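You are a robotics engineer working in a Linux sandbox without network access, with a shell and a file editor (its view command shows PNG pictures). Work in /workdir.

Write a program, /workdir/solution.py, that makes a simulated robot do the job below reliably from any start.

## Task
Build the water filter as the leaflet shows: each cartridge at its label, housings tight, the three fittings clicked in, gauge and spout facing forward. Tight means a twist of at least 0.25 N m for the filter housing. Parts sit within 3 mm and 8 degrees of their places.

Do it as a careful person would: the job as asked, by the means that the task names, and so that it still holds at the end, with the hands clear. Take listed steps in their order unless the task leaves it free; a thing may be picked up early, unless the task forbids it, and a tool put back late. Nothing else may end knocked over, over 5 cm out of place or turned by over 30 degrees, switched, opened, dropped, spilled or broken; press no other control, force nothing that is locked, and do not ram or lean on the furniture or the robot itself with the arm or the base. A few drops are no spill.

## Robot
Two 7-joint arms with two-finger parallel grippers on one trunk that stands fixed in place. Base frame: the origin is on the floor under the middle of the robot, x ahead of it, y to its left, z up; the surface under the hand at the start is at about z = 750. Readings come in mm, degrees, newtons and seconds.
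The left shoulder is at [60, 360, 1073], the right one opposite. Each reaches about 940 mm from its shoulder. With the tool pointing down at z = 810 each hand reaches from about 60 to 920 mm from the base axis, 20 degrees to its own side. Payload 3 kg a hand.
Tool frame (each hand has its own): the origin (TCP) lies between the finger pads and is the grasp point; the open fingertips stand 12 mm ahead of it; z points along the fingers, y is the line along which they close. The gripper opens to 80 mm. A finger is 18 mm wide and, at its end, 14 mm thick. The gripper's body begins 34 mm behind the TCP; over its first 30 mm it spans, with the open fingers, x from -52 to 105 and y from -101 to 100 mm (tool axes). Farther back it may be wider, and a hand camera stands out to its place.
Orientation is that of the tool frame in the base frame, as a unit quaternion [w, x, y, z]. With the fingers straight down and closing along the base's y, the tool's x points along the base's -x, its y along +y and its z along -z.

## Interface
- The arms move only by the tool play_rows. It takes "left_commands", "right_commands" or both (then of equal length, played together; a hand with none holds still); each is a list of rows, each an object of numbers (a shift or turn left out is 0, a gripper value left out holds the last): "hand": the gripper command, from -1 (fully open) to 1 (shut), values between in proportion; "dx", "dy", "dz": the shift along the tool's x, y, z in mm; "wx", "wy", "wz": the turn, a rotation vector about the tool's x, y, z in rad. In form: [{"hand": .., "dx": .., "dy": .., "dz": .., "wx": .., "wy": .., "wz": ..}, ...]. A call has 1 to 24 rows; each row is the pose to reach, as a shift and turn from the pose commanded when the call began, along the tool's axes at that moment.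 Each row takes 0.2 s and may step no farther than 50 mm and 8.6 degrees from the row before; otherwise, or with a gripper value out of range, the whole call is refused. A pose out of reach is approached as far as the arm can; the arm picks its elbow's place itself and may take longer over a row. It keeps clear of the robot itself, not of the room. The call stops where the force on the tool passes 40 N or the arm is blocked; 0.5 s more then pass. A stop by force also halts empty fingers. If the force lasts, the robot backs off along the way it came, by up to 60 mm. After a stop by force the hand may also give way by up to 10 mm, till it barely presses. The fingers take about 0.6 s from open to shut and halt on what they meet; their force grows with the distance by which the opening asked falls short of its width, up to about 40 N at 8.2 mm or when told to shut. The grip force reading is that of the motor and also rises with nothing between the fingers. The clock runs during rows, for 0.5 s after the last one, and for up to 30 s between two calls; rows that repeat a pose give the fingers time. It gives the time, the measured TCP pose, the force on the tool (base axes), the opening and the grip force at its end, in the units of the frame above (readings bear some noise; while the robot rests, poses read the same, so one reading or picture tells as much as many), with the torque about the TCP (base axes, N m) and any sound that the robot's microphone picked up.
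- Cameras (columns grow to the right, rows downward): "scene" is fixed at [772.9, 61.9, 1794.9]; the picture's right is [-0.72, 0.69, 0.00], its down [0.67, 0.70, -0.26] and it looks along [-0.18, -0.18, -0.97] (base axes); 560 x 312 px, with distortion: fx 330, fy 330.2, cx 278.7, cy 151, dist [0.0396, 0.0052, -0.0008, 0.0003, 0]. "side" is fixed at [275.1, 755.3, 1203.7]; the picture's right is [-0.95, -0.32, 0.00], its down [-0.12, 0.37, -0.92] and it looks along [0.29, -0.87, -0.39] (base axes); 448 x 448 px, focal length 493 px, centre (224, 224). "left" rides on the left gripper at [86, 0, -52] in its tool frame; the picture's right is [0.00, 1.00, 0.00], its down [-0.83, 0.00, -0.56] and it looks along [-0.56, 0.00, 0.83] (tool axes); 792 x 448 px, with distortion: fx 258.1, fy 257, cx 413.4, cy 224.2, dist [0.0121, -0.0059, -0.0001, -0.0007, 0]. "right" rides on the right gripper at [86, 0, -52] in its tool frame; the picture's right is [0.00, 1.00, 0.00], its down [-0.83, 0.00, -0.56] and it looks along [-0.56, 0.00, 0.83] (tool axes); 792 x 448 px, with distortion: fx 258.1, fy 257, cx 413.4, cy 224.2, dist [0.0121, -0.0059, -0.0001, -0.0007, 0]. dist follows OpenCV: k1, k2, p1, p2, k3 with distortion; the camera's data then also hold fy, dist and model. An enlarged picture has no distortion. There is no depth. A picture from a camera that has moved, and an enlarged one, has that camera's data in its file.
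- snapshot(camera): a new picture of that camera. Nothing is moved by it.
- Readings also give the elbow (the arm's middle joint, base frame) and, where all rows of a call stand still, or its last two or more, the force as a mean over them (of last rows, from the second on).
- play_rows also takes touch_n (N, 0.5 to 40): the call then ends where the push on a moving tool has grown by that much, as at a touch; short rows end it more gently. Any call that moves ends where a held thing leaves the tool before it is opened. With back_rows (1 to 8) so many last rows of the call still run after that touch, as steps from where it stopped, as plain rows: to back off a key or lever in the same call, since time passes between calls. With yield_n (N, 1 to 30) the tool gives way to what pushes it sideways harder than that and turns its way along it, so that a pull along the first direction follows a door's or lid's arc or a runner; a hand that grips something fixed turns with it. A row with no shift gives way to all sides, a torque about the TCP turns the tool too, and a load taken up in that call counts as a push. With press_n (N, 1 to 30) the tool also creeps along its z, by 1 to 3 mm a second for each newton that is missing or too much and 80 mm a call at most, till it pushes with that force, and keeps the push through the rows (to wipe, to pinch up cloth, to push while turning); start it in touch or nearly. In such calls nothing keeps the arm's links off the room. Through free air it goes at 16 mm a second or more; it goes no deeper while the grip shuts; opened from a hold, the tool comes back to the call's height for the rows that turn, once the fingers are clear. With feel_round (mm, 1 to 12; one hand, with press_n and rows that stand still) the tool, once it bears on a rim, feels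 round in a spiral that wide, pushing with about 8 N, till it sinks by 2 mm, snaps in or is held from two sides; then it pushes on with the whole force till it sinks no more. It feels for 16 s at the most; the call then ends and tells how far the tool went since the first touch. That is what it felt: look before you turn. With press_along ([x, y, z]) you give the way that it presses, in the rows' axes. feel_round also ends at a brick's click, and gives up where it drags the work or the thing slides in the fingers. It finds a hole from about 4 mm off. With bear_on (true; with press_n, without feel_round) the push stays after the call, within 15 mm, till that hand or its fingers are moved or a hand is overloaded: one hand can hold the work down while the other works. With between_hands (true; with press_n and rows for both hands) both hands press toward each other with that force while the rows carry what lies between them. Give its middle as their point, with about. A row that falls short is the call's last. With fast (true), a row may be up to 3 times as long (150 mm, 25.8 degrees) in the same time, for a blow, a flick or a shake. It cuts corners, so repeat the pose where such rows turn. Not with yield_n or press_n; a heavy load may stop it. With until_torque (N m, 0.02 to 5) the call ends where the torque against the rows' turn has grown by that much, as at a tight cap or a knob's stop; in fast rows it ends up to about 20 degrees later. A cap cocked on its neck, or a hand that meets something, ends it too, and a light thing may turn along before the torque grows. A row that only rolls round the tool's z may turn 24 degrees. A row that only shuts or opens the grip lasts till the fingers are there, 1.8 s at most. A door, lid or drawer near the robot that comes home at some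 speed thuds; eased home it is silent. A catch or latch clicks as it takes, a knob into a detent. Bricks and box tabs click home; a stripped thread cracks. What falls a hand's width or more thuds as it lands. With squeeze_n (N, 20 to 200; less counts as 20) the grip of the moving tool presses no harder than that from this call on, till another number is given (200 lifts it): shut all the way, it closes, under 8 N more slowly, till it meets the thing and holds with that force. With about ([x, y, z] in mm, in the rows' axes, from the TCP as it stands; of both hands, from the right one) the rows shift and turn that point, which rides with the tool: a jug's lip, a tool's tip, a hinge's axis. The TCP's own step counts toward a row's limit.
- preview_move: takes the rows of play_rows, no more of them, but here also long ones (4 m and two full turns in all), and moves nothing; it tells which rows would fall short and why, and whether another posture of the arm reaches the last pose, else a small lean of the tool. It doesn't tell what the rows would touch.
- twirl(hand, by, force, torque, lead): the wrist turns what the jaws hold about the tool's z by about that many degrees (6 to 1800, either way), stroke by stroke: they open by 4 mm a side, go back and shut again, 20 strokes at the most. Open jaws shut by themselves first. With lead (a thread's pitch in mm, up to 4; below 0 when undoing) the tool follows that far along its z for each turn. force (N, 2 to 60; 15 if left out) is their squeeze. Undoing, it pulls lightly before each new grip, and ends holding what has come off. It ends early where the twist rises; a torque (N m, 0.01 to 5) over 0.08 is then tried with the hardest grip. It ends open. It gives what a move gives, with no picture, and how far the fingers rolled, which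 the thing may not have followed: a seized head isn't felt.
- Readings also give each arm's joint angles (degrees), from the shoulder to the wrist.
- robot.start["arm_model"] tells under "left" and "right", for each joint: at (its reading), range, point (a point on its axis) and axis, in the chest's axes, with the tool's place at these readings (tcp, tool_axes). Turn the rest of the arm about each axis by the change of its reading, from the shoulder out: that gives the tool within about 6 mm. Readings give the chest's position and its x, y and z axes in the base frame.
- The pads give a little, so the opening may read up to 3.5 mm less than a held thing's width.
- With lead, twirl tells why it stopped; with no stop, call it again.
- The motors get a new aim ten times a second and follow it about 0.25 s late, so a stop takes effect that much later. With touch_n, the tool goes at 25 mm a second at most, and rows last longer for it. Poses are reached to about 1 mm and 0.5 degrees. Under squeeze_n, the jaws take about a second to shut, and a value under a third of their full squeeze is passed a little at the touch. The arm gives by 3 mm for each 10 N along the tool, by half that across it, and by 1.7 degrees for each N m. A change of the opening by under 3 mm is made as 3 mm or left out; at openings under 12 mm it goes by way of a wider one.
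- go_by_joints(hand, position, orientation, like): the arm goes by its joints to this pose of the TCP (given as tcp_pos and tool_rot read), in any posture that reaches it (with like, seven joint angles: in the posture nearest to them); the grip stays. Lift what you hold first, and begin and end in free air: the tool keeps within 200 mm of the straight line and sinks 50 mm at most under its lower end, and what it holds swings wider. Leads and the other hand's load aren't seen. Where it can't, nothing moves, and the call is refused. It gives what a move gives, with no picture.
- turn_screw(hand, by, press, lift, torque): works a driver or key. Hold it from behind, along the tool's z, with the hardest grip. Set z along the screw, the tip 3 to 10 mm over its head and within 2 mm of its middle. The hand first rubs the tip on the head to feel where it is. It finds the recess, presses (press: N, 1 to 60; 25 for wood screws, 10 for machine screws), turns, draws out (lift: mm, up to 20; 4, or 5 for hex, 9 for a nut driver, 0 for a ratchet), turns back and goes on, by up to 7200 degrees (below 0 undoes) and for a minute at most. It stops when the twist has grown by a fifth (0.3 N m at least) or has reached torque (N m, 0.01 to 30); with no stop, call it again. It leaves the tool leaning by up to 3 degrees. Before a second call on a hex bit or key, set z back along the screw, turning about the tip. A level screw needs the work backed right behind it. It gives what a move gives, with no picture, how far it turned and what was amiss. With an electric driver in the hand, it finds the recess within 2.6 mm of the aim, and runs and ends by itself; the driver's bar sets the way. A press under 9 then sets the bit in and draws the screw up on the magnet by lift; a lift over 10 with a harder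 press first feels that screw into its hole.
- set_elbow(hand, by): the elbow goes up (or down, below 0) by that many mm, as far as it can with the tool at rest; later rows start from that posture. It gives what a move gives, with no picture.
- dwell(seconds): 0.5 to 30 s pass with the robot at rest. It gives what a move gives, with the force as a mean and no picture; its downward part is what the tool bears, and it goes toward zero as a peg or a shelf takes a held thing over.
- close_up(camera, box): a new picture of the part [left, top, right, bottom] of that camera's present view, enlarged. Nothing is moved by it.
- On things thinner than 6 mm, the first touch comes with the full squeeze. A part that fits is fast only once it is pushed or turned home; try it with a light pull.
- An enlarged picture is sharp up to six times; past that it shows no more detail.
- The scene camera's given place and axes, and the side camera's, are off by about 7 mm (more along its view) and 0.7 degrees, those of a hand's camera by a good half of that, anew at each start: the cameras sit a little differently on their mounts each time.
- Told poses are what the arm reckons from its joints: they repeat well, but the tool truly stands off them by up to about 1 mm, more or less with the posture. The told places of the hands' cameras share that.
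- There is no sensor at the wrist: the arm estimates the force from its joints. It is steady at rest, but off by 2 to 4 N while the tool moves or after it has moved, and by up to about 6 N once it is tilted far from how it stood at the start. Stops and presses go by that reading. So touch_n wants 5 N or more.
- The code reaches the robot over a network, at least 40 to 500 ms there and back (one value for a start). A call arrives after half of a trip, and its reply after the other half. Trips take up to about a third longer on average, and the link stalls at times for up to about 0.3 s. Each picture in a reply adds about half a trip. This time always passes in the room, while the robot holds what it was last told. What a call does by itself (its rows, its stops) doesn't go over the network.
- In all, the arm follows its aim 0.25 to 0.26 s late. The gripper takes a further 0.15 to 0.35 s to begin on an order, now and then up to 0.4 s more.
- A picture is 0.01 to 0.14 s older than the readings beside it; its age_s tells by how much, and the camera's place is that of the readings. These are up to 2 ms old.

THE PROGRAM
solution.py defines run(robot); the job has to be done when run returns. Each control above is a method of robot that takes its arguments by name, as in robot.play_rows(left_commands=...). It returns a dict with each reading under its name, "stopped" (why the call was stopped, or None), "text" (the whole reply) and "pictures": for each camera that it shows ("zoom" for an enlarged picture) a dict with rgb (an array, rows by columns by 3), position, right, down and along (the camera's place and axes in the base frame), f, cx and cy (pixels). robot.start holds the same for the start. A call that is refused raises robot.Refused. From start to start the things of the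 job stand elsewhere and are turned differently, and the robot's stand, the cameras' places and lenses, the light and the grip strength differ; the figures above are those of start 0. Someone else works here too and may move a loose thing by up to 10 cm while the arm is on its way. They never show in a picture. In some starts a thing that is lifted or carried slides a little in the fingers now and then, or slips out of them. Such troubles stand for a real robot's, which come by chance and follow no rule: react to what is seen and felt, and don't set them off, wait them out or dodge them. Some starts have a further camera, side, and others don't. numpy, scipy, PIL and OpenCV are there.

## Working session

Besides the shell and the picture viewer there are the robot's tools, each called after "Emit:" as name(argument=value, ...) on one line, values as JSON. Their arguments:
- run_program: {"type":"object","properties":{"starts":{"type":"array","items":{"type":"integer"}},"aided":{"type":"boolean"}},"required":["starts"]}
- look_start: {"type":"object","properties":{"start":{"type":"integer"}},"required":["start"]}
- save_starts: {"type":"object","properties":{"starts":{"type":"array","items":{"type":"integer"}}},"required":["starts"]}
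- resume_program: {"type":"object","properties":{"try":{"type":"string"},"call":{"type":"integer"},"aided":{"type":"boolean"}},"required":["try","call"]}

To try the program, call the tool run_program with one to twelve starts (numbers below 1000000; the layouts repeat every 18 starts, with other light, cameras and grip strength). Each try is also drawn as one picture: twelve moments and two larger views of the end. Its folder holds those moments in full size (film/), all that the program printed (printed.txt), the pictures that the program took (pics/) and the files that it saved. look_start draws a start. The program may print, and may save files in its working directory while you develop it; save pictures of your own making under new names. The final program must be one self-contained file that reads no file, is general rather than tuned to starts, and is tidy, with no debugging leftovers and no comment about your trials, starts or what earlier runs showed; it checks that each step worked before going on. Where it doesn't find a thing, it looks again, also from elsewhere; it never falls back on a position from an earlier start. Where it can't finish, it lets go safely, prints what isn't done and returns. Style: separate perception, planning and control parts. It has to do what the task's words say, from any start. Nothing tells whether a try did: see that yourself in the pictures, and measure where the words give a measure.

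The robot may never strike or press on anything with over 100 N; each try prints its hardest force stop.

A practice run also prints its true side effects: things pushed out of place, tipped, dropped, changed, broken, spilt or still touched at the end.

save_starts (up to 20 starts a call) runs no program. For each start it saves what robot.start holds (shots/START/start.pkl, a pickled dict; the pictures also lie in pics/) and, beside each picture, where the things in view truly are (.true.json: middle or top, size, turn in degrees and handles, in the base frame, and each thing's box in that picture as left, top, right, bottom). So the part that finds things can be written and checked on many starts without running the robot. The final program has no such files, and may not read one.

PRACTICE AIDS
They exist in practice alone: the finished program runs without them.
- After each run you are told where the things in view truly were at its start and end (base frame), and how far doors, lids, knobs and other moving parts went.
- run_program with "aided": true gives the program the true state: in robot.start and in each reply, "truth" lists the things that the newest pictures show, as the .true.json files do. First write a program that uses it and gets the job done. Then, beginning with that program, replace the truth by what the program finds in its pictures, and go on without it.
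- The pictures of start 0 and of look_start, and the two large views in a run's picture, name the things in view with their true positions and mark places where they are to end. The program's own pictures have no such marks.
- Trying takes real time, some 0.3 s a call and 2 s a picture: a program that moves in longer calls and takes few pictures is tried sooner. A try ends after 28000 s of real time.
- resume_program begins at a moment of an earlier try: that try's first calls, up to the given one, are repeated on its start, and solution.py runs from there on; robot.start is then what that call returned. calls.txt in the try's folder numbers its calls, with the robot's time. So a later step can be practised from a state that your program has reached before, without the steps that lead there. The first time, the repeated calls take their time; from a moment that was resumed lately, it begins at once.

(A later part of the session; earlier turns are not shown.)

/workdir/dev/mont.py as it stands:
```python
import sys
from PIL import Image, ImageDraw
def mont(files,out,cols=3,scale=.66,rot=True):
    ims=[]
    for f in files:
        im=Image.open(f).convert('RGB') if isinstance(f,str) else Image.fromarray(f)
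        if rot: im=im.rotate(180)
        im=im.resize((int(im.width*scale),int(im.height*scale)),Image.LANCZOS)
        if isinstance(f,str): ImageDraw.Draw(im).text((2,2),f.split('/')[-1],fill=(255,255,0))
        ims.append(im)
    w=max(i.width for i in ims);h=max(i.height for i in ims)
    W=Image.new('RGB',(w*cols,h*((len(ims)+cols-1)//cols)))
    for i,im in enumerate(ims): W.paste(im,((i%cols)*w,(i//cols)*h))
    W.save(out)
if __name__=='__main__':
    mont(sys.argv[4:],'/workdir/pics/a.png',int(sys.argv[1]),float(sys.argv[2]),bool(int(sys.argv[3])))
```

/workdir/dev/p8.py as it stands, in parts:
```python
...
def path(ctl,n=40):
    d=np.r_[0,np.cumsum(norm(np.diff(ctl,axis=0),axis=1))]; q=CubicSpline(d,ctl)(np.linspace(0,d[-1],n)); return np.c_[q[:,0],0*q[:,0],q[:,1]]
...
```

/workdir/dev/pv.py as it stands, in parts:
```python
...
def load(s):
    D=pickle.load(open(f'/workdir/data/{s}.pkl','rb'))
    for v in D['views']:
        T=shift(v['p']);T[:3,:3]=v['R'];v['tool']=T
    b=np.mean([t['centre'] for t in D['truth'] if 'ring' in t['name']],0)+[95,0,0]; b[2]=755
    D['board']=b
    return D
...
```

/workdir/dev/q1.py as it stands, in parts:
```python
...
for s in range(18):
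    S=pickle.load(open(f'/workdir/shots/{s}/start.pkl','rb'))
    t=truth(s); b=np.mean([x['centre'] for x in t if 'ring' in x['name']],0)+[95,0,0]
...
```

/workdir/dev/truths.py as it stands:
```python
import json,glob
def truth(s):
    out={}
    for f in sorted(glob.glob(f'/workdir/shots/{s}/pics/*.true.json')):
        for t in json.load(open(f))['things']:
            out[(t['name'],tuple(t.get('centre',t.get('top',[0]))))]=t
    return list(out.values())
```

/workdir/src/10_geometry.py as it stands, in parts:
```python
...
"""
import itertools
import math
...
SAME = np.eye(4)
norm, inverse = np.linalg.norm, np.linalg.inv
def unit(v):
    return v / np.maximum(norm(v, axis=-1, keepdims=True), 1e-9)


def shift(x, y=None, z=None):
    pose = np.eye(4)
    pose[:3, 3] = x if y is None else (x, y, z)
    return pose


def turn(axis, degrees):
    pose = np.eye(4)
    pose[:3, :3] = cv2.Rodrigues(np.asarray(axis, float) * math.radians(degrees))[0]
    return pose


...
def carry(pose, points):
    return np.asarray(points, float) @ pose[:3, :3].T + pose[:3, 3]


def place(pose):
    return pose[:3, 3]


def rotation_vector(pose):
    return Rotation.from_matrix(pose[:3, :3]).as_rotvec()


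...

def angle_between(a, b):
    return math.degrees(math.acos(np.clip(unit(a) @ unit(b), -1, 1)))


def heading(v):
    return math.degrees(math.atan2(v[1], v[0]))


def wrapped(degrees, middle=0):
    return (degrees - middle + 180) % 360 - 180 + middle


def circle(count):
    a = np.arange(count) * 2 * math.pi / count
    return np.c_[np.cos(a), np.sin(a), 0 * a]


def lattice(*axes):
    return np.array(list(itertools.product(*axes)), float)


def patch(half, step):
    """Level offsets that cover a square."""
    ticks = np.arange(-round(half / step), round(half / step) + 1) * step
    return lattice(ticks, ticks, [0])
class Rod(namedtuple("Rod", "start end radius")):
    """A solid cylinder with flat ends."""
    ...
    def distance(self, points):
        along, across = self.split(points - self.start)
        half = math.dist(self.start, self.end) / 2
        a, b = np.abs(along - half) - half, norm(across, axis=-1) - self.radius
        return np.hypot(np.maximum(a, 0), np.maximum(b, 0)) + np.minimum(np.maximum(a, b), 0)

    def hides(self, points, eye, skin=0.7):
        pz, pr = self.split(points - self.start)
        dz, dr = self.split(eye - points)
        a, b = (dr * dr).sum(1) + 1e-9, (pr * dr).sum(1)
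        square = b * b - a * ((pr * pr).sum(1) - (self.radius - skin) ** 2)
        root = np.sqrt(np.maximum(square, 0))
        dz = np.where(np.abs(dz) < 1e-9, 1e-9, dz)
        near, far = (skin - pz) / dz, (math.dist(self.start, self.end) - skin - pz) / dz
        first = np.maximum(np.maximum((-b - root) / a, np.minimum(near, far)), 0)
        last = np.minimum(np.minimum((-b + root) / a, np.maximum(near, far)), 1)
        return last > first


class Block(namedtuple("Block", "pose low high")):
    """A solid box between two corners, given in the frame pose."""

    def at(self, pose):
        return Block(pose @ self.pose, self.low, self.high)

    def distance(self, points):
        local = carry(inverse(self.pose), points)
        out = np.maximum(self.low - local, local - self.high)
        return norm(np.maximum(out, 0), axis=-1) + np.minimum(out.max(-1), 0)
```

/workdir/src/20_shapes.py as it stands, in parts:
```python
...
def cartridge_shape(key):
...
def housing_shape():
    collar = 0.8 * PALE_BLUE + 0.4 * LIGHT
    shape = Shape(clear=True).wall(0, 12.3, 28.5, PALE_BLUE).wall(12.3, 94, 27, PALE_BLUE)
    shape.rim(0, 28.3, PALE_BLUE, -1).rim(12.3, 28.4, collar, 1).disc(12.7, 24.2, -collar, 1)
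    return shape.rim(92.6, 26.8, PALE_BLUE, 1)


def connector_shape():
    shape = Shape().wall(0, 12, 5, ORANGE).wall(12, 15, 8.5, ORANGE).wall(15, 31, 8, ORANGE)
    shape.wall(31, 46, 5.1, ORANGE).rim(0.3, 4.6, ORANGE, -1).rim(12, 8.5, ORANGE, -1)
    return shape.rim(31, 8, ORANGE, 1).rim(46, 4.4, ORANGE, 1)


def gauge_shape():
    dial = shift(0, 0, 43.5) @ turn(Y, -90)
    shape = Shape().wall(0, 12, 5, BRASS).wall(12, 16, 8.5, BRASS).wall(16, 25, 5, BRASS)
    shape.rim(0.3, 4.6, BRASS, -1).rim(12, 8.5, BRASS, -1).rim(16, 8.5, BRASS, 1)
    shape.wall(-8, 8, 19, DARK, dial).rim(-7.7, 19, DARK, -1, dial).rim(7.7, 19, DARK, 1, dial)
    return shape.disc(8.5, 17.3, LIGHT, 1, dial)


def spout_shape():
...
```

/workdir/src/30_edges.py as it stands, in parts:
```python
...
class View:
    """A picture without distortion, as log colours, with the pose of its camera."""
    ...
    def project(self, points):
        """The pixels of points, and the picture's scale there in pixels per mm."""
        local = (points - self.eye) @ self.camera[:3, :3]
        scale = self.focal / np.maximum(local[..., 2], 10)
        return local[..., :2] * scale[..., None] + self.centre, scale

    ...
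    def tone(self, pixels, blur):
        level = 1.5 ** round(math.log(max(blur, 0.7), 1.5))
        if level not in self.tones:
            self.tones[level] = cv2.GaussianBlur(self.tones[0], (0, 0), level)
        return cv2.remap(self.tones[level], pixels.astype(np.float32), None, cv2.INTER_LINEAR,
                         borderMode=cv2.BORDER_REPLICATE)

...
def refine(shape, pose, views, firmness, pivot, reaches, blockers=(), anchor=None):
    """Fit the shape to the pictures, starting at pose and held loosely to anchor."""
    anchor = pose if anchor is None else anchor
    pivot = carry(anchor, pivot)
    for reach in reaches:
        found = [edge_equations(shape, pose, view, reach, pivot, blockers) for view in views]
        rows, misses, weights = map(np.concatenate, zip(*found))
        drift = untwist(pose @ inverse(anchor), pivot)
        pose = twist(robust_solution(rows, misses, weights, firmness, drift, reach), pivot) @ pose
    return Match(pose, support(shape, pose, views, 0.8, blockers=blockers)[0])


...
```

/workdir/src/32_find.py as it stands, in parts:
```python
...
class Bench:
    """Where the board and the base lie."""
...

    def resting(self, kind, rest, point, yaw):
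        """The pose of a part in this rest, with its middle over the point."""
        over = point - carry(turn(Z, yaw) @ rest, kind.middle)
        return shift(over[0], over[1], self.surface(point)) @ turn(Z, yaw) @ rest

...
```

View /workdir/pics/a.png

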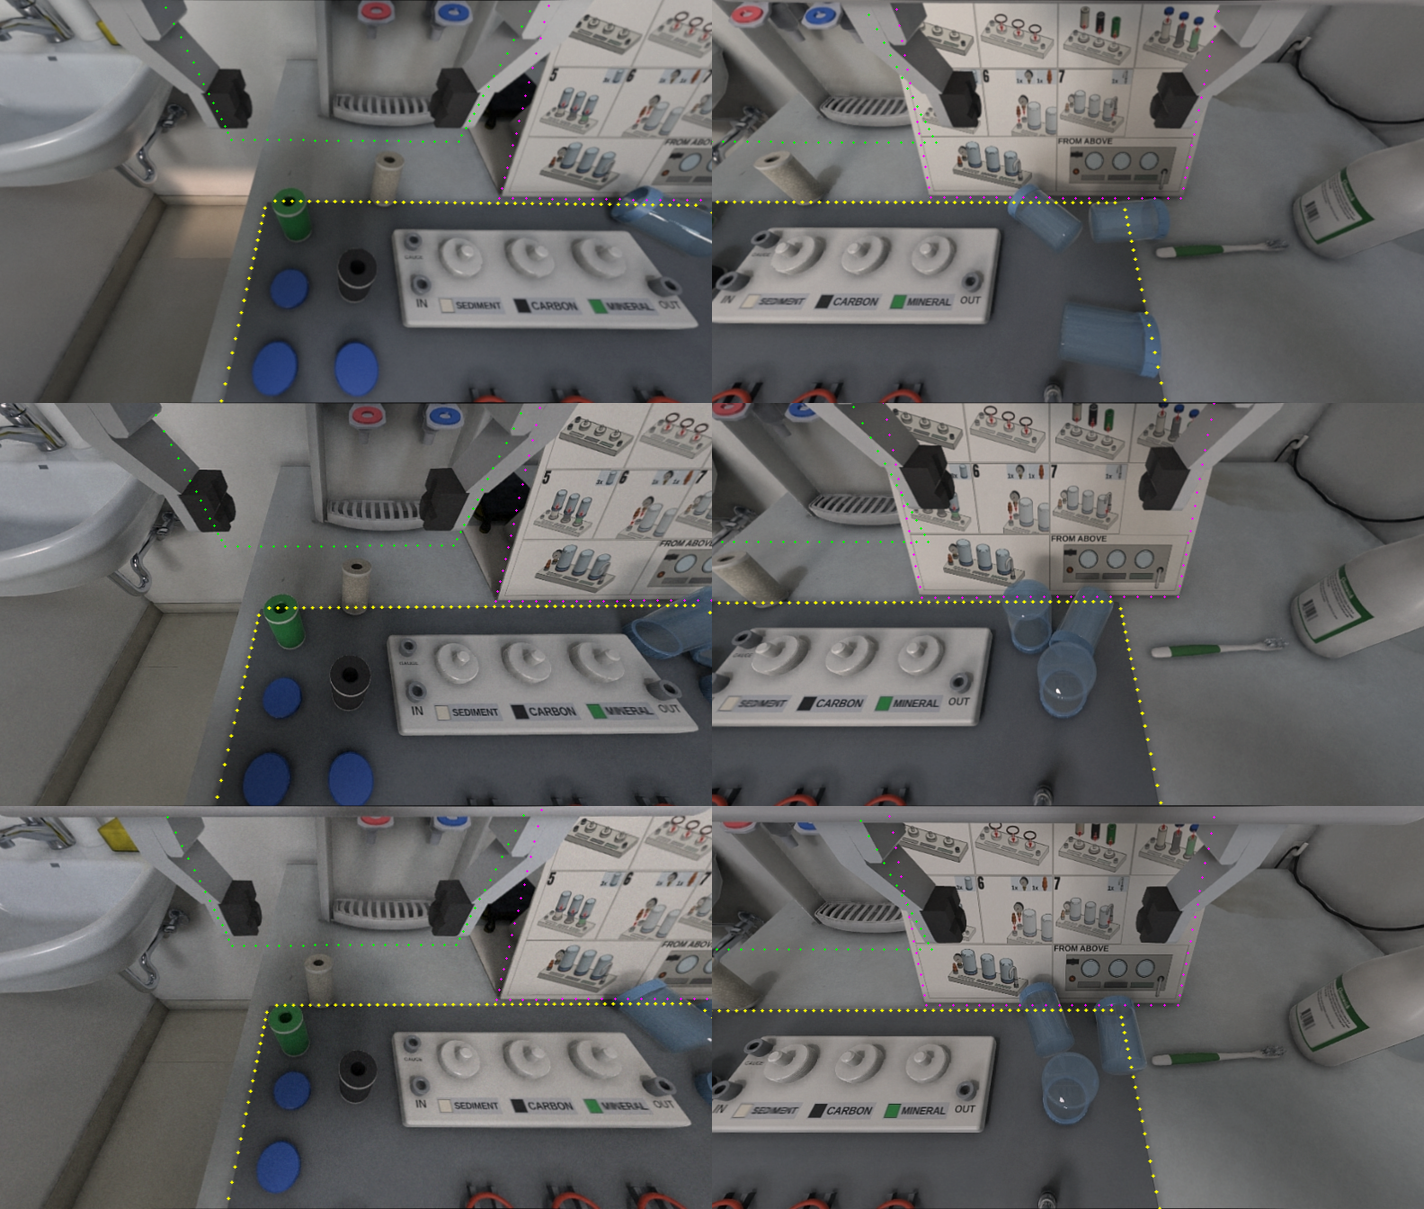

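```bash
cd /workdir && df -h . | tail -1 && python - <<'E'
p='src/10_geometry.py'; s=open(p).read()
s=s.replace('''def lattice(*axes):
    return np.array(list(itertools.product(*axes)), float)
''','''def lattice(*axes):
    return np.stack(np.meshgrid(*axes, indexing="ij"), -1).reshape(-1, len(axes)).astype(float)


def spaced(low, high, step):
    return np.linspace(low, high, math.ceil((high - low) / step) + 1)
''')
s=s.replace('''def angle_between(a, b):
    return math.degrees(math.acos(np.clip(unit(a) @ unit(b), -1, 1)))


def heading(v):
    return math.degrees(math.atan2(v[1], v[0]))
''','''def dot(a, b):
    return (a * b).sum(-1)


def angle_between(a, b):
    return np.degrees(np.arccos(np.clip(dot(unit(a), unit(b)), -1, 1)))


def tilt(a, b):
    """The shortest turn from one direction to another."""
    return turn(unit(np.cross(a, b)), angle_between(a, b))


def gap(a, b):
    """The mm and the degrees between two poses."""
    return norm(place(a) - place(b)), math.degrees(norm(rotation_vector(inverse(a) @ b)))


def heading(v):
    return np.degrees(np.arctan2(v[..., 1], v[..., 0]))
''')
s=s.replace('''def place(pose):
    return pose[:3, 3]
''','''def place(pose):
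    return pose[..., :3, 3]
''')
s=s.replace('''    def hides(self''','''    def skin(self, step):
        length = math.dist(self.start, self.end)
        hoop = circle(math.ceil(2 * math.pi * self.radius / step))
        wall = [self.radius * hoop + z * Z for z in spaced(0, length, step)]
        ends = [radius * hoop + z * Z for radius in spaced(0, self.radius, step)[:-1] for z in (0, length)]
        return carry(shift(self.start) @ tilt(Z + 1e-6 * X, self.end - self.start), np.vstack(wall + ends))

    def hides(self''')
a=s.index('class Block')
s=s[:a]+'''class Block(namedtuple("Block", "low high pose", defaults=[SAME])):
    """A solid box between two corners, given in the frame pose."""

    def at(self, pose):
        return Block(self.low, self.high, pose @ self.pose)

    def skin(self, step):
        ticks = [spaced(low, high, step) for low, high in zip(self.low, self.high)]
        faces = [lattice(*ticks[:k], ticks[k][[0, -1]], *ticks[k + 1:]) for k in range(3)]
        return carry(self.pose, np.vstack(faces))


DOWN = turn(Y, 180)  # the tool pointing down, its camera toward the robot


'''
open(p,'w').write(s)
E
cat > src/22_kinds.py <<'E'

# What stands about: in the board's frame, and in the base's.
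FURNITURE = [
    Block((-170, -350, -1), (170, 350, 0)),
    Block((0, -212, 0), (330, 212, 1), shift(183, -240, -5) @ turn(Y, -54.1)),  # the leaflet
    Block((328, 40, 380), (450, 290, 400)),  # the water dispenser
    Block((70, -580, 0), (110, -375, 14)),  # a toothbrush
    Rod(np.array([90, -623, 0]), np.array([90, -623, 260]), 75),  # a spray bottle
    *[Block(rail + (-34, -12.5, 0), rail + (34, 12.5, 7.5)) for rail in RAILS],
    *[Rod(spot, spot + 13 * Z, 10) for spot in HOLDERS.values()]]
BASE_SOLIDS = [
    Block((-73.5, -160, -1), (43.5, 160, 0)),
    *[Rod(seat, seat + height * Z, radius) for seat in SEATS for height, radius in ((14, 23.5), (30, 7))],
    *[Rod(port, port + 13.5 * Z, 10) for port in PORTS.values()]]

# A grasp is the tool's pose in a part's frame; slant is the angle between fingers and part.
Grasp = namedtuple("Grasp", "pose width opening slant")


def grasps(points, slants, width, opening, spins=(0,)):
    return [Grasp(turn(Z, spin) @ shift(point) @ turn(Y, -slant) @ DOWN @ turn(Z, side), width, opening, abs(slant))
            for point in points for slant in slants for spin in spins for side in (0, 180)]


def fingertip_depth(slant):
    """How far slanted fingers reach below the TCP."""
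    return 12 * math.cos(math.radians(slant)) + 9 * math.sin(math.radians(slant))


@dataclass(eq=False)
class Kind:
    """A sort of part.  Its z runs from the end that goes in first to the other end."""
    name: str
    shape: Shape
    key: np.ndarray  # its telltale colour,
    spot: np.ndarray  # and a point that has this colour
    middle: np.ndarray
    size: float
    rests: list  # poses in which it lies still on a surface at z = 0
    grasps: list
    count: int = 1
    round: bool = True  # whether a turn about its z makes no difference
    stem: bool = False  # whether it is a fitting, which stands only in a holder


def lying(height, roll=0, dip=0):
    return shift(0, 0, height) @ turn(Y, 90 + dip) @ turn(Z, roll)


def cartridge(name, key):
    return Kind(name, cartridge_shape(key), key, 45 * Z, 38 * Z, 76, [SAME, lying(20)],
                grasps([61 * Z], (0, 15, 30, 45, 55), 39, 58) + grasps([28 * Z, 48 * Z], (70, 90), 39, 56))


RINGS = Kind("ring", RING, RED, 0 * Z, 0 * Z, 56, [shift(0, 0, 10), shift(0, 0, 2)], [
    grasp for slant in (0, 10, 20) for y in (26.3, -26.3)
    for grasp in grasps([(0, y, fingertip_depth(slant) - 1.3)], [slant], 4.5, 16)], count=3)
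SEDIMENT, CARBON, MINERAL = cartridge("sediment", BEIGE), cartridge("carbon", DARK), cartridge("mineral", GREEN)
CAPS = Kind("cap", CAP, BLUE, 8 * Z, 6 * Z, 46, [SAME], [
    grasp for slant in (0, 12, 24)
    for grasp in grasps([(fingertip_depth(slant) + 1.5) * Z], [slant], 45, 60)], count=3)
HOUSINGS = Kind("housing", housing_shape(), PALE_BLUE, 47 * Z, 47.5 * Z, 95, [SAME, lying(28, dip=0.6)],
                grasps([79 * Z], (0, 15, 30), 54, 68) + grasps([(-2, 0, 82)], (40, 50), 54, 68)
                + grasps([(-2, 0, z) for z in (28, 47, 66)], (70, 90), 54, 66), count=3)
GAUGE = Kind("gauge", gauge_shape(), BRASS, 14 * Z, 31 * Z, 62,
             [shift(0, 0, 1), lying(8.6, 0, 0.6), lying(8.6, 180, 0.6)],
             grasps([50 * Z], (0, 15, 28), 16, 30, (90, -90)) + grasps([(-7.5, 0, 45)], (45,), 37.5, 50, (0, 180))
             + grasps([(-5, 0, 43.5)], (90,), 37.5, 50, (0, 180)), round=False, stem=True)
CONNECTOR = Kind("connector", connector_shape(), ORANGE, 23 * Z, 23 * Z, 46, [shift(0, 0, 1), lying(9, dip=2)],
                 grasps([31 * Z], (0, 15, 30), 15.5, 28) + grasps([(-7.5, 0, 30)], (45,), 15.5, 28)
                 + grasps([(-4.5, 0, 24)], (90,), 15.5, 28), stem=True)
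SPOUT = Kind("spout", spout_shape(), LIGHT, np.array([-28, 0, 114]), np.array([-27, 0, 59]), 118,
             [shift(0, 0, 1), lying(7.5, 90, 1), lying(7.5, -90, 1)],
             grasps([(-4, 0, 105)], (0, 15, -15, 30, -30), 9.5, 26)
             + grasps([(-8.5, 0, 34)], (45,), 14.5, 28, (90, -90)) + grasps([(-6, 0, 34)], (90,), 14.5, 28, (90, -90)),
             round=False, stem=True)
CARTRIDGES = [SEDIMENT, CARBON, MINERAL]
KINDS = [RINGS, CAPS, CONNECTOR, MINERAL, HOUSINGS, GAUGE, CARBON, SEDIMENT, SPOUT]


@dataclass(eq=False)
class Part:
    kind: Kind
    pose: np.ndarray
    score: float = 1.0

    @property
    def middle(self):
        return carry(self.pose, self.kind.middle)

    @property
    def upright(self):
        return self.pose[2, 2] > 0.85

    @property
    def solids(self):
        return [solid.at(self.pose) for solid in self.kind.shape.solids]


@dataclass(eq=False)
class Goal:
    """A part's place on the base: heights are those of the part's lower end."""
    kind: Kind
    spot: np.ndarray
    entry: float  # where it meets what it goes onto,
    landing: float  # where it is let go,
    home: float  # and where it ends

    def pose(self, base, height):
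        return base @ shift(self.spot + height * Z)


def leaflet_steps(labels):
    """The leaflet's steps in their order; within a step the order is free."""
    return [
        [Goal(RINGS, seat, 32, 15.5, 2) for seat in SEATS],
        [Goal(kind, seat, 30, 14, 14) for kind, seat in zip(labels[::-1], SEATS[::-1])],
        [Goal(CAPS, seat, 90, 81, 81) for seat in SEATS[::-1]],
        [Goal(HOUSINGS, seat, 93, 12, 4.5) for seat in SEATS],
        [Goal(kind, PORTS[kind.name], 14, 2, 1) for kind in (GAUGE, CONNECTOR)],
        [Goal(SPOUT, PORTS["spout"], 14, 2, 1)]]


E
cat > src/40_plan.py <<'E'

# ======================================================================================
# Planning
# ======================================================================================

SIDES = {"left": 1, "right": -1}
UPPER_ARM, FOREARM, FOREARM_SET, WRIST_LINK, HAND_LENGTH = 326.6, 392.8, 12.1, 88, 207
ROLL_MIDDLE, ROLL_RANGE = -45, 164  # of the last joint
RUN_UP = 25  # the last stretch of a reach, made along the fingers
MARGINS, CROWDING = (2, 4, 6, 10, 16, 24), np.array([np.inf, 9, 4, 2, 0.8, 0.25, 0])
REGRASP = 4

Posture = namedtuple("Posture", "wrist slack swing bend roll")
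Move = namedtuple("Move", "cost part side grasp pick drop target goal")


@functools.cache
def hand_outline(opening):
    """Points on the hand (tool frame), and how much of a margin each one needs below itself."""
    fingers = [Block((-9, opening / 2 + set_back, low), (9, opening / 2 + set_back + 14, high), turn(Z, side))
               for side in (0, 180) for set_back, low, high in ((0, -9, 12), (6, -22, -12), (12, -34, -24))]
    body = [Block((-21, -102, -110), (21, 102, -35)), Block((-53, -15, -87), (-28, 15, -47)),
            Block((-16, -16, -15), (16, 16, 15), shift(96, 0, -70) @ turn(Y, -34)),
            Block((30, -12, -100), (80, 12, -80)), Block((-25, -95, -165), (25, -45, -120)),
            Rod(-110 * Z, -260 * Z, 47)]
    fingers = np.vstack([solid.skin(14) for solid in fingers])
    body = np.vstack([solid.skin(13) for solid in body[:4]] + [solid.skin(24) for solid in body[4:]])
    return np.vstack([fingers, body]), np.r_[np.zeros(len(fingers)), np.full(len(body), 0.5)]


def part_outline(kind):
    return np.vstack([solid.skin(6) for solid in kind.shape.solids or [Rod(-2 * Z, 2 * Z, 28.5)]])


def spread(poses, points):
    """The points as carried by each of many poses."""
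    return points @ poses[:, :3, :3].transpose(0, 2, 1) + place(poses)[:, None]


class Relief:
    """The heights of all solids as seen from above, widened by each of the margins."""
    CORNER, CELL, CELLS = np.array([250, -800]), 2, np.array([500, 800])

    def __init__(self, solids):
        top = np.full(self.CELLS, TABLE_HEIGHT, np.float32)
        points = np.vstack([solid.skin(2.5) for solid in solids])
        np.maximum.at(top, self.cells(points), points[:, 2])
        layers = []
        for cells in range(1, MARGINS[-1] // self.CELL + 1):
            top = cv2.dilate(top, cv2.getStructuringElement(cv2.MORPH_RECT if cells % 2 else cv2.MORPH_CROSS, (3, 3)))
            layers += [top] * (cells * self.CELL in MARGINS)
        self.layers = layers

    def cells(self, points):
        index = np.clip(((points[..., :2] - self.CORNER) / self.CELL).astype(int), 0, self.CELLS - 1)
        return index[..., 0], index[..., 1]

    def crowding(self, clouds, below=0):
        """For each cloud of points, a cost that grows as its margin shrinks."""
        cells = self.cells(clouds)
        kept = sum((clouds[..., 2] - below * margin >= layer[cells]).all(-1)
                   for margin, layer in zip(MARGINS, self.layers))
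        return CROWDING[kept]

    def depth(self, points):
        """How far the points lie, at the most, under the top of anything near them."""
        return (self.layers[-2][self.cells(points)] - points[..., 2]).max()


def posture(shoulder, tools):
    """How an arm stands, elbow up, at these tool poses.

    Slack is the reach that it has to spare; swing, bend and roll are the wrist's three joints.
    """
    ahead, tool_x = tools[:, :3, 2], tools[:, :3, 0]
    flange, link = place(tools) - HAND_LENGTH * ahead, unit(place(tools) - shoulder)
    for _ in range(8):
        link = unit(link - dot(link, ahead)[:, None] * ahead)
        wrist = flange - WRIST_LINK * link
        span, out = norm(wrist - shoulder, axis=1), unit((wrist - shoulder) * (1, 1, 0))
        at_wrist = np.arccos(np.clip((span ** 2 + FOREARM ** 2 - UPPER_ARM ** 2) / (2 * span * FOREARM), -1, 1))
        dip = (np.arcsin((shoulder[2] - wrist[:, 2]) / span) + at_wrist + math.radians(FOREARM_SET))[:, None]
        forearm, above = np.cos(dip) * out - np.sin(dip) * Z, np.sin(dip) * out + np.cos(dip) * Z
        link = link + 3 * (forearm - dot(forearm, ahead)[:, None] * ahead)
    link = unit(link)
    swing = np.degrees(np.arctan2(dot(ahead, np.cross(Z, out)), -dot(ahead, above)))
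    roll = np.degrees(np.arctan2(dot(np.cross(link, tool_x), ahead), -dot(link, tool_x)))
    return Posture(wrist, UPPER_ARM + FOREARM - span, swing, angle_between(forearm, ahead),
                   wrapped(np.sign(shoulder[1]) * roll, ROLL_MIDDLE))


def strain(shoulder, tools):
    """A cost for each tool pose that grows as the arm nears its limits."""
    arm = posture(shoulder, tools)
    spare = np.array([(arm.slack - 10) / 25, (125 - np.abs(arm.swing)) / 50, (arm.bend - 12) / 18,
                      (ROLL_RANGE - 15 - np.abs(arm.roll - ROLL_MIDDLE)) / 45])
    across = np.maximum(-np.sign(shoulder[1]) * place(tools)[:, 1], 0) / 150
    cost = (2 * np.maximum(1 - spare, 0) ** 2).sum(0) + across ** 2 + np.abs(arm.roll) / 400
    return np.where((spare > 0).all(0), cost, np.inf)


def run_up(tool):
    return tool @ shift(0, 0, -RUN_UP)


def lean_and_yaw(tool):
    lean = tilt(-Z, tool[:3, 2])
    return rotation_vector(lean), heading(-(lean.T @ tool)[:3, 0])


def glide(shoulder, start, roll, end, stride):
    """Tool poses from start to end that turn the way round which the last joint, now at roll, allows."""
    states = []
    for tool, joint in ((start, roll), (end, posture(shoulder, end[None]).roll[0])):
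        lean, yaw = lean_and_yaw(tool)
        yaw = wrapped(yaw, np.sign(shoulder[1]) * joint + heading(place(tool) - shoulder))
        states.append(np.r_[place(tool), np.degrees(lean), yaw])
    change = states[1] - states[0]
    count = math.ceil(max(norm(change[:3]) / stride, (norm(change[3:6]) + abs(change[6])) / 7.5, 1))
    return np.array([shift(state[:3]) @ turn(state[3:6], 1) @ turn(Z, state[6]) @ DOWN
                     for state in np.linspace(*states, count + 1)])


def carrying_height(path, points, relief):
    """The lowest height of the TCP at which these points (tool frame) pass over everything on a path."""
    level = path.copy()
    level[:, 2, 3] = 0
    return relief.depth(spread(level, points)) + 18


class Planner:
    """Chooses the hand, the grasp and any stops on the way that bring a part to its goal."""

    def __init__(self, shoulders):
        self.shoulders = shoulders
        self.shunned = []  # (side, tool pose) that proved not to work

    def tool_costs(self, side, tools):
        """What it costs an arm to stand at each tool pose and to come down to it."""
        shoulder = self.shoulders[side]
        cost = np.maximum(strain(shoulder, tools), strain(shoulder, shift(0, 0, 90) @ tools))
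        for bad in (pose for shunned_side, pose in self.shunned if shunned_side == side):
            alike = np.einsum("nij,ij->n", tools[:, :3, :3], bad[:3, :3]) > 1 + 2 * math.cos(math.radians(22))
            cost += 12 * (alike & (norm(place(tools) - place(bad), axis=1) < 15))
        return cost

    def rate(self, kind, pose, relief):
        """The cost of each hand and grasp for a part at a pose, and the tool poses that have it."""
        spins = np.array([pose @ turn(Z, spin) for spin in (range(0, 360, 10) if kind.round else [0])])
        tools = spins @ np.array([grasp.pose for grasp in kind.grasps])[:, None]
        lean = angle_between(tools[..., :3, 2], -Z)
        costs = np.full((len(SIDES), *lean.shape), np.inf)
        usable = (lean < 56) & (np.abs(tools[..., 2, 1]) < 0.4)
        if usable.any():
            for row, side in zip(costs, SIDES):
                row[usable] = self.tool_costs(side, tools[usable]) + (lean[usable] / 32) ** 2
        for number, grasp in enumerate(kind.grasps):
            usable = np.isfinite(costs[:, number]).any(0)
            if usable.any():
                here, (points, below) = tools[number, usable], hand_outline(grasp.opening)
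                crowding = np.maximum(*(relief.crowding(spread(at, points), below) for at in (here, run_up(here))))
                for row, side in zip(costs, SIDES):
                    wrists = posture(self.shoulders[side], here).wrist[:, None] + 60 * circle(16) - 55 * Z
                    row[number, usable] += np.maximum(crowding, relief.crowding(wrists, 0.5))
        return costs.min(2), tools[np.arange(len(kind.grasps)), costs.argmin(2)]

    @staticmethod
    def stops(part, bench, others, relief):
        """Free places to put a part down at, with their costs."""
        kind, outline = part.kind, part_outline(part.kind)
        spots = carry(bench.board, lattice(np.arange(-125, 126, 25), np.arange(-300, 301, 25), [0]))
        reach = circle(24) * np.array([0.2, 0.4, 0.6])[:, None, None] * (kind.size / 1.2 + 12)
        costs = relief.crowding(spots[:, None] + reach.reshape(-1, 3) + 0.1 * Z)
        costs += norm(spots - part.middle, axis=1) / 400
        options = []
        for _ in range(8):
            if costs.min() < 6:
                spot, cost = spots[costs.argmin()], costs.min()
                costs[norm(spots - spot, axis=1) < 70] = np.inf
                options += [(cost, bench.resting(kind, rest, spot, yaw))
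                            for rest in kind.rests[kind.stem or kind is RINGS:]
                            for yaw in ([0] if rest[2, 2] > 0.5 else range(0, 360, 30))]
        for spot in carry(bench.board, list(HOLDERS.values())) if kind.stem else ():
            if all(rod.distance(spot + np.outer((5, 15, 25), Z)).min() > 9 for other in others for rod in other.solids):
                poses = np.array([shift(spot) @ turn(Z, yaw) @ kind.rests[0]
                                  for yaw in ([0] if kind.round else range(0, 360, 30))])
                options += zip(relief.crowding(spread(poses, outline[outline[:, 2] > 20])), poses)
        return [(cost, pose) for cost, pose in options if np.isfinite(cost)]

    def next_move(self, part, goal, bench, others):
        """The first move of the cheapest way to the goal; its cost is infinite if there is none."""
        kind, target = part.kind, goal.pose(bench.base, goal.landing)
        solids = bench.solids(others)
        relief = Relief(solids)
        beside = Relief([solid for solid in solids
                         if isinstance(solid, Block) or norm((solid.start - place(target))[:2]) > 5])
        pick_costs, picks = self.rate(kind, part.pose, relief)
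        onward, drops = self.rate(kind, target, beside)
        slants = np.array([grasp.slant for grasp in kind.grasps])
        onward = onward + np.where(slants <= (45 if kind.stem else 30), (slants / 30) ** 2, np.inf)
        onward += norm(place(target) - part.middle) / 300
        targets = np.broadcast_to(target, drops.shape).copy()
        direct = np.ones(onward.shape, bool)
        if np.isfinite(pick_costs).any() and (pick_costs + onward).min() > 2 * REGRASP:
            stops = [(cost, pose, *self.rate(kind, pose, relief))
                     for cost, pose in self.stops(part, bench, others, relief)]
            for cost, pose, costs, tools in 3 * stops:
                by_stop = cost + REGRASP + costs + (costs + onward).min()
                better = by_stop < onward
                onward[better], drops[better], targets[better], direct[better] = by_stop[better], tools[better], pose, False
        best = np.unravel_index((pick_costs + onward).argmin(), onward.shape)
        return Move((pick_costs + onward)[best], part, list(SIDES)[best[0]], kind.grasps[best[1]],
                    picks[best], drops[best], targets[best], goal if direct[best] else None)


E
python - <<'E'
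p='/workdir/src/10_geometry.py'; s=open(p).read()
s=s.replace("import itertools","import functools\nimport itertools"); open(p,'w').write(s)
p='/workdir/src/32_find.py'; s=open(p).read()
s=s.replace('''    def resting(self''','''    def solids(self, parts):
        return ([solid.at(self.board) for solid in FURNITURE] + [solid.at(self.base) for solid in BASE_SOLIDS]
                + [solid for part in parts for solid in part.solids])

    def resting(self''');open(p,'w').write(s)
E
cat > dev/plan1.py <<'E'
from pv import *
from truths import truth
SH={'left':np.array([60,360,1073.]),'right':np.array([60,-360,1073.])}
def world(s,flip=0):
    t=truth(s); b=np.mean([x['centre'] for x in t if 'ring' in x['name']],0)+[95,0,0]; b[2]=755
    bench=Bench(shift(b),shift(b+[66,0,26])); parts=[]
    for k in KINDS:
        for x in t:
            if {'cap':'end cap','ring':'sealing ring'}.get(k.name,k.name) in x['name']:
                c=np.array(x['centre'])
                if x['tilt']>45: pose=bench.resting(k,k.rests[1],c,x['yaw']+180*flip)
                elif k is SPOUT: pose=shift(b+HOLDERS['spout']+[0,0,1])
                else: R=turn(Y,x['tilt'] if x['tilt']>3 else 0); pose=shift(c)@R@shift(-k.middle)
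                parts.append(Part(k,pose))
    return bench,parts
def lean(T): return f"{angle_between(T[:3,2],-Z):.0f}"
if __name__=='__main__':
  for s in map(int,sys.argv[2:]):
    bench,loose=world(s,int(sys.argv[1])); P=Planner(SH); placed=[]; t0=time.time(); out=[]
    for step in leaflet_steps(CARTRIDGES):
        step=list(step); n=0
        while step and n<12:
            n+=1
            for g in step:
                ms=[P.next_move(p,g,bench,[o for o in loose+placed if o is not p]) for p in loose if p.kind is g.kind]
                m=min(ms,key=lambda m:m.cost)
                if np.isfinite(m.cost): break
            else: out.append(f'FAIL {g.kind.name} {[place(p.pose)-place(bench.board) for p in loose if p.kind is g.kind]}'); break
            txt=f"{m.part.kind.name[:3]}{m.side[0].upper()}{m.cost:.0f}"+(f"[s{m.grasp.slant} {lean(m.pick)}>{lean(m.drop)}]" if m.grasp.slant or m.cost>5 else '')
            if m.goal: loose.remove(m.part); placed.append(Part(g.kind,g.pose(bench.base,g.home))); step.remove(g)
            else: m.part.pose=m.target; txt+=f"@{'up' if m.part.upright else 'ly'}({m.part.middle[0]-bench.board[0,3]:.0f},{m.part.middle[1]-bench.board[1,3]:.0f})"
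            out.append(txt)
    print(s,place(bench.board)[:2],*out,f'{time.time()-t0:.0f}s',flush=True)
E
cd dev && python plan1.py 0 0 6
```

```text
/dev/vda        252G  2.1G   80G   3% /
0 [590. -35.] rinR1 rinL1 rinR1[s10 10>10] minL2 carL1 sedL1[s15 6>15] capL2 capL1[s12 12>12] capL1[s12 12>12] houR18[s90 1>1]@ly(0,-300) houR11[s50 42>50]@up(0,-300) houR1 houR16[s70 23>21]@ly(0,-300) houR10[s50 42>50]@up(0,-300) houR1 houR10[s50 42>50]@up(100,-250) houR1 gauL12[s45 46>45]@up(-125,255) gauL3[s15 15>15] conL9[s45 47>45] spoR1 45s
6 [740.  65.] rinL1 rinL1 rinR1[s10 10>10] minL3[s15 15>15] carL2[s15 15>15] sedL2[s15 15>15] capL3[s24 24>24] capL2[s12 12>12] capL1 houR12[s0 0>0]@up(0,-225) houL6[s30 30>30] houR5[s30 30>30] houR2[s15 15>15] gauL3[s15 15>15] conL17[s45 47>45] spoR1 16s
```

```bash
cd /workdir && sed -i 's|np.where(slants <= (45 if kind.stem else 30), (slants / 30) \*\* 2, np.inf)|np.where(slants <= (45 if kind.stem else 30), slants / 12, np.inf)|' src/40_plan.py && cd dev && (python plan1.py 0 $(seq 0 17) > /tmp/a0 & python plan1.py 1 $(seq 0 17) > /tmp/a1; wait); cat /tmp/a0; sed -E 's/(rin|cap|min|car|sed)[LR][0-9]+(\[[^]]*\])? //g' /tmp/a1
```

```text
0 [590. -35.] rinR1 rinL1 rinR1 minL2 carL1 sedL2 capL2 capL2 capL2 houR18[s90 1>1]@ly(0,-300) houR11[s50 42>50]@up(0,-300) houR1 houR16[s70 23>21]@ly(0,-300) houR10[s50 42>50]@up(0,-300) houR1 houR10[s50 42>50]@up(100,-250) houR1 gauL13[s45 46>45]@up(-125,255) gauL4[s15 15>15] conL11[s45 47>45] spoR1 53s
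1 [590. -85.] rinR1 rinL1 rinR2 minL4[s15 15>15] carL1 sedL3[s15 15>15] capR2 capL1 capL2 houR1 houR1 houR1 conL11[s45 47>45] FAIL gauge [array([-131.76,  307.83,    8.6 ])] spoR1 8s
2 [690. -35.] rinL1 rinR1 rinR1 minL6[s15 15>15] carL3[s15 15>15] sedL6[s30 17>30] capR4[s12 12>12] capL3[s12 12>12] capL1 houR3[s15 15>15] houR17[s90 10>1]@ly(-25,-300) houR11[s40 51>40]@up(-25,-300) houR1 houR14[s90 1>1]@ly(100,-275) houR9[s50 42>50]@up(100,-275) houR1 gauL4[s15 15>15] conL11[s45 47>45] spoR1 34s
3 [590.  65.] rinL1 rinR1 rinR2 minL1 carL1 sedL0 capL2 capL2 capL2 houR3 houR14[s50 41>50]@up(25,-250) houR1 houR16[s90 10>1]@ly(100,-275) houR9[s50 41>50]@up(100,-275) houR1 gauL4[s15 15>15] conL15[s90 2>2]@ly(25,275) conL10[s45 47>45] spoR1 26s
4 [740.  15.] rinL1 rinL2[s10 10>10] rinR1 minL6[s30 30>30] carL3[s15 15>15] sedL11[s45 33>45]@up(125,250) sedL2[s15 15>15] capL6[s24 24>24] capL3[s12 12>12] capL2[s12 12>12] houR8[s30 30>30] houR4[s15 15>15] houR16[s90 10>10]@ly(100,-275) houR11[s50 42>50]@up(100,-275) houR2[s15 15>15] gauL13[s45 46>45]@up(-125,255) gauL4[s15 15>15] conL11[s45 47>45] spoR1 17s
5 [690. -35.] rinL1 rinR1 rinR1 minL6[s15 15>15] carL3[s15 15>15] sedL2[s15 15>15] capR3 capL3[s12 12>12] capL1 houR3[s15 15>15] houR15[s90 1>10]@ly(25,-275) houR10[s50 42>50]@up(25,-275) houR1 houR14[s90 10>1]@ly(100,-250) houR9[s50 42>50]@up(100,-250) houR1 conL10[s45 47>45] gauL17[s45 46>45]@up(-125,255) gauL4[s15 15>15] spoR1 31s
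6 [740.  65.] rinL1 rinL1 rinR2[s10 10>10] minL4[s15 15>15] carL3[s15 15>15] sedL3[s15 15>15] capL5[s24 24>24] capL3[s12 12>12] capL1 houR13[s0 0>0]@up(0,-225) houL7[s30 30>30] houR6[s30 30>30] houR3[s15 15>15] gauL4[s15 15>15] conL18[s45 47>45] spoR1 20s
7 [590.  15.] rinL1 rinL1 rinR1 minL2 carL1 sedL3[s15 15>15] capL2 capL2 capL2 houR2 houR1 houR9[s50 41>50]@up(25,-275) houR1 conL18[s45 47>45] FAIL gauge [array([-191.08,  267.5 ,    8.6 ])] spoR1 15s
8 [690.  65.] rinL1 rinL1 rinL1 minL3[s15 15>15] carL1 sedL5[s30 19>30] capL3[s12 12>12] capL1 capL1 houR7[s30 30>30] houR3[s15 15>15] houR15[s90 1>1]@ly(50,-250) houR9[s50 42>50]@up(50,-250) houR1 gauL13[s45 46>45]@up(-125,255) gauL4[s15 15>15] conL16[s90 2>2]@ly(-50,275) conL9[s45 47>45] spoR1 23s
9 [640.  15.] rinL1 rinL1 rinL1 minL2 carL1 sedL2[s15 4>15] capL2 capL2 capL2[s12 12>12] houR4[s15 15>15] houR1 houR1 gauL15[s45 46>45]@up(-125,255) gauL5[s15 15>15] FAIL connector [array([-111.06, -175.85,    9.  ])] spoR1 8s
10 [690. -35.] rinL1 rinR1 rinR1 minL6[s15 15>15] carL3[s15 15>15] sedL9[s45 33>45]@up(125,225) sedL1 capR3 capL3[s12 12>12] capL1 houR3[s15 15>15] houR1 houR14[s90 1>1]@ly(25,-275) houR9[s50 41>50]@up(25,-275) houR1 conR13[s45 47>45] FAIL gauge [array([-106.91,  311.51,    8.6 ])] spoR1 22s
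11 [590.  15.] rinL1 rinL1 rinR1 minL2 carL1 sedL1 capL2 capL2 capL2 houR2 houR10[s50 42>50]@up(0,-300) houR1 houR14[s90 1>1]@ly(25,-300) houR9[s50 41>50]@up(25,-300) houR1 gauL5[s15 15>15] conL11[s45 47>45] spoR1 27s
12 [690.  65.] rinL1 rinL1 rinL1 minL3[s15 15>15] carL1 sedL5[s30 30>30] capL3[s12 12>12] capL1 capL1 houR7[s30 30>30] houR3[s15 15>15] houR14[s90 1>1]@ly(25,-275) houR10[s50 41>50]@up(25,-275) houR1 gauL4[s15 15>15] FAIL connector [array([-43.38, 173.08,   9.  ])] spoR1 15s
13 [590.  65.] rinL1 rinR1 rinR2 minL1 carL1 sedL1 capL2 capL3[s12 12>12] capL2[s12 12>12] houR3 houR1 houR13[s50 42>50]@up(100,-275) houR1 gauL4[s15 15>15] FAIL connector [array([-170.25,  170.25,    9.  ])] spoR1 12s
14 [590.  15.] rinL1 rinL1 rinR1 minL2 carL1 sedL6[s30 30>30] capL2 capL2 capL2 houR2 houR1 houR10[s50 42>50]@up(100,-275) houR1 gauL14[s45 46>45]@up(-125,255) gauL5[s15 15>15] conL20[s90 2>2]@ly(25,300) conL10[s45 47>45] spoR1 19s
15 [590. -35.] rinR1 rinL1 rinR1 minL2 carL1 sedL1 capL2 capL2 capL2[s12 12>12] houR1 houR15[s90 1>1]@ly(0,-300) houR10[s50 42>50]@up(0,-300) houR1 houR14[s90 1>1]@ly(100,-250) houR9[s50 41>50]@up(100,-250) houR1 gauL15[s45 46>45]@up(-125,255) gauL4[s15 15>15] conL20[s90 2>2]@ly(-50,200) conL10[s45 47>45] spoR1 39s
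16 [590. 115.] rinL1 rinL1 rinL2[s10 10>10] minL1 carL1 sedL0 capL1 capL2[s12 12>12] capL2[s12 12>12] houL2 houR1 houR16[s90 10>10]@ly(100,-275) houR10[s50 41>50]@up(100,-275) houR1 FAIL connector [array([-154. ,  144.1,    9. ])] spoR1 18s
17 [590.  65.] rinL1 rinR1 rinR2 minL1 carL1 sedL3[s15 15>15] capL1 capL2 capL2 houR3 houR1 houR1 conL9[s45 47>45] FAIL gauge [array([-173.99,  239.46,    8.6 ])] spoR1 8s
0 [590. -35.] houR10[s40 51>40]@up(0,-300) houR1 houR17[s90 10>1]@ly(0,-300) houR10[s50 42>50]@up(0,-300) houR1 houR15[s90 1>10]@ly(25,-250) houR9[s50 41>50]@up(25,-250) houR1 gauR23[s90 1>1]@ly(-50,275) gauL13[s45 46>45]@up(-125,255) gauL4[s15 15>15] conL10[s45 47>45] spoR1 48s
1 [590. -85.] houR1 houR1 houR1 gauL13[s45 46>45]@up(-125,165) gauR4 conL13[s45 47>45] spoR1 11s
2 [690. -35.] houR3[s15 15>15] houR18[s70 23>21]@ly(-25,-300) houR11[s50 41>50]@up(-25,-300) houR1 houR14[s90 1>1]@ly(25,-300) houR10[s50 41>50]@up(25,-300) houR1 gauL4[s15 15>15] conL16[s90 2>2]@ly(-50,300) conL9[s45 47>45] spoR1 37s
3 [590.  65.] houR3 houR15[s90 10>10]@ly(-25,-300) houR10[s50 41>50]@up(0,-300) houR1 houR16[s90 10>1]@ly(25,-300) houR9[s50 41>50]@up(25,-300) houR1 gauL4[s15 15>15] conL16[s90 2>2]@ly(100,300) conL10[s45 47>45] spoR1 33s
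4 [740.  15.] sedL11[s45 33>45]@up(125,250) houR8[s30 30>30] houR4[s15 15>15] houR11[s50 41>50]@up(100,-275) houR2[s15 15>15] gauL18[s90 1>1]@ly(-50,300) gauL13[s45 46>45]@up(-125,255) gauL4[s15 15>15] conL10[s45 47>45] spoR1 18s
5 [690. -35.] houR3[s15 15>15] houR15[s90 1>1]@ly(25,-275) houR10[s50 42>50]@up(25,-275) houR1 houR14[s90 10>1]@ly(25,-250) houR9[s50 41>50]@up(25,-250) houR1 gauL13[s45 46>45]@up(-125,255) gauL4[s15 15>15] FAIL connector [array([-89.01, 215.36,   9.  ])] spoR1 28s
6 [740.  65.] houR13[s0 0>0]@up(0,-225) houL7[s30 30>30] houR6[s30 30>30] houR3[s15 15>15] gauL4[s15 15>15] FAIL connector [array([-114.6 ,  127.07,    9.  ])] spoR1 19s
7 [590.  15.] houR2 houR1 houR14[s90 10>10]@ly(25,-275) houR9[s50 41>50]@up(25,-275) houR1 gauR24[s45 46>45]@up(-125,255) gauL6[s15 15>15] FAIL connector [array([-102.34,  116.9 ,    9.  ])] spoR1 23s
8 [690.  65.] houR7[s30 30>30] houR3[s15 15>15] houR10[s50 41>50]@up(0,-300) houR1 gauL19[s90 1>1]@ly(0,300) gauL13[s45 46>45]@up(-125,255) gauL4[s15 15>15] conL15[s90 2>2]@ly(-50,200) conL9[s45 47>45] spoR1 22s
9 [640.  15.] houR4[s15 15>15] houR1 houR1 gauL15[s45 46>45]@up(-125,255) gauL5[s15 15>15] FAIL connector [array([ -72.94, -150.15,    9.  ])] spoR1 8s
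10 [690. -35.] sedL9[s45 33>45]@up(125,225) houR3[s15 15>15] houR1 houR14[s90 1>1]@ly(25,-275) houR9[s50 41>50]@up(25,-275) houR1 gauL14[s45 46>45]@up(-125,255) gauL4[s15 15>15] conR12[s45 47>45] spoR1 22s
11 [590.  15.] houR2 houR16[s90 1>1]@ly(100,-275) houR12[s50 42>50]@up(100,-275) houR1 houR14[s90 10>10]@ly(0,-300) houR9[s50 41>50]@up(0,-300) houR1 gauL5[s15 15>15] conL19[s90 2>2]@ly(25,300) conL10[s45 47>45] spoR1 37s
12 [690.  65.] houR7[s30 30>30] houR3[s15 15>15] houR11[s50 42>50]@up(25,-275) houR1 gauL4[s15 15>15] conL14[s45 47>45] spoR1 14s
13 [590.  65.] houR3 houR1 houR14[s90 1>10]@ly(25,-275) houR9[s50 41>50]@up(25,-275) houR1 gauL4[s15 15>15] FAIL connector [array([-137.75,  137.75,    9.  ])] spoR1 15s
14 [590.  15.] houR2 houR1 houR15[s90 10>10]@ly(25,-300) houR9[s50 41>50]@up(25,-300) houR1 gauL18[s45 46>45]@up(-125,255) gauL5[s15 15>15] conL19[s45 47>45] spoR1 16s
15 [590. -35.] houR1 houR16[s90 1>10]@ly(0,-300) houR10[s50 42>50]@up(0,-300) houR1 houR14[s90 1>1]@ly(25,-250) houR9[s50 41>50]@up(25,-250) houR1 conL22[s90 2>2]@ly(-50,200) conL9[s45 47>45] FAIL gauge [array([-95.2 , 307.54,   8.6 ])] spoR1 35s
16 [590. 115.] houL2 houR1 houR16[s90 10>1]@ly(25,-300) houR9[s50 41>50]@up(25,-300) houR1 FAIL connector [array([-150. ,  189.9,    9. ])] spoR1 18s
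17 [590.  65.] houR3 houR1 houR1 gauR26[s45 46>45]@up(-125,165) gauL9[s15 15>15]@up(-125,165) gauL4[s15 15>15] conL12[s45 47>45] spoR1 9s
```

```bash
cd /workdir/dev && cat > q2.py <<'E'
from pv import *
from truths import truth
ims=[]
for s in range(18):
    S=pickle.load(open(f'/workdir/shots/{s}/start.pkl','rb')); t=truth(s); b=np.mean([x['centre'] for x in t if 'ring' in x['name']],0)+[95,0,0]
    side='left'; V=View(S['pictures'][side],SAME)
    g=lattice(np.arange(30,-200,-.7),np.arange(350,100,-.7),[760]).reshape(329,-1,3)+[b[0],b[1],0]
    im=np.clip((np.exp(V.tone(V.project(g)[0],.7))-.12)*110,0,255).astype(np.uint8)
    cv2.putText(im,str(s),(5,20),0,.7,(255,255,0),2); ims.append(im)
mont(ims,'/workdir/pics/a.png',6,.75,False)
E
python q2.py
```

```text
(no output)
```

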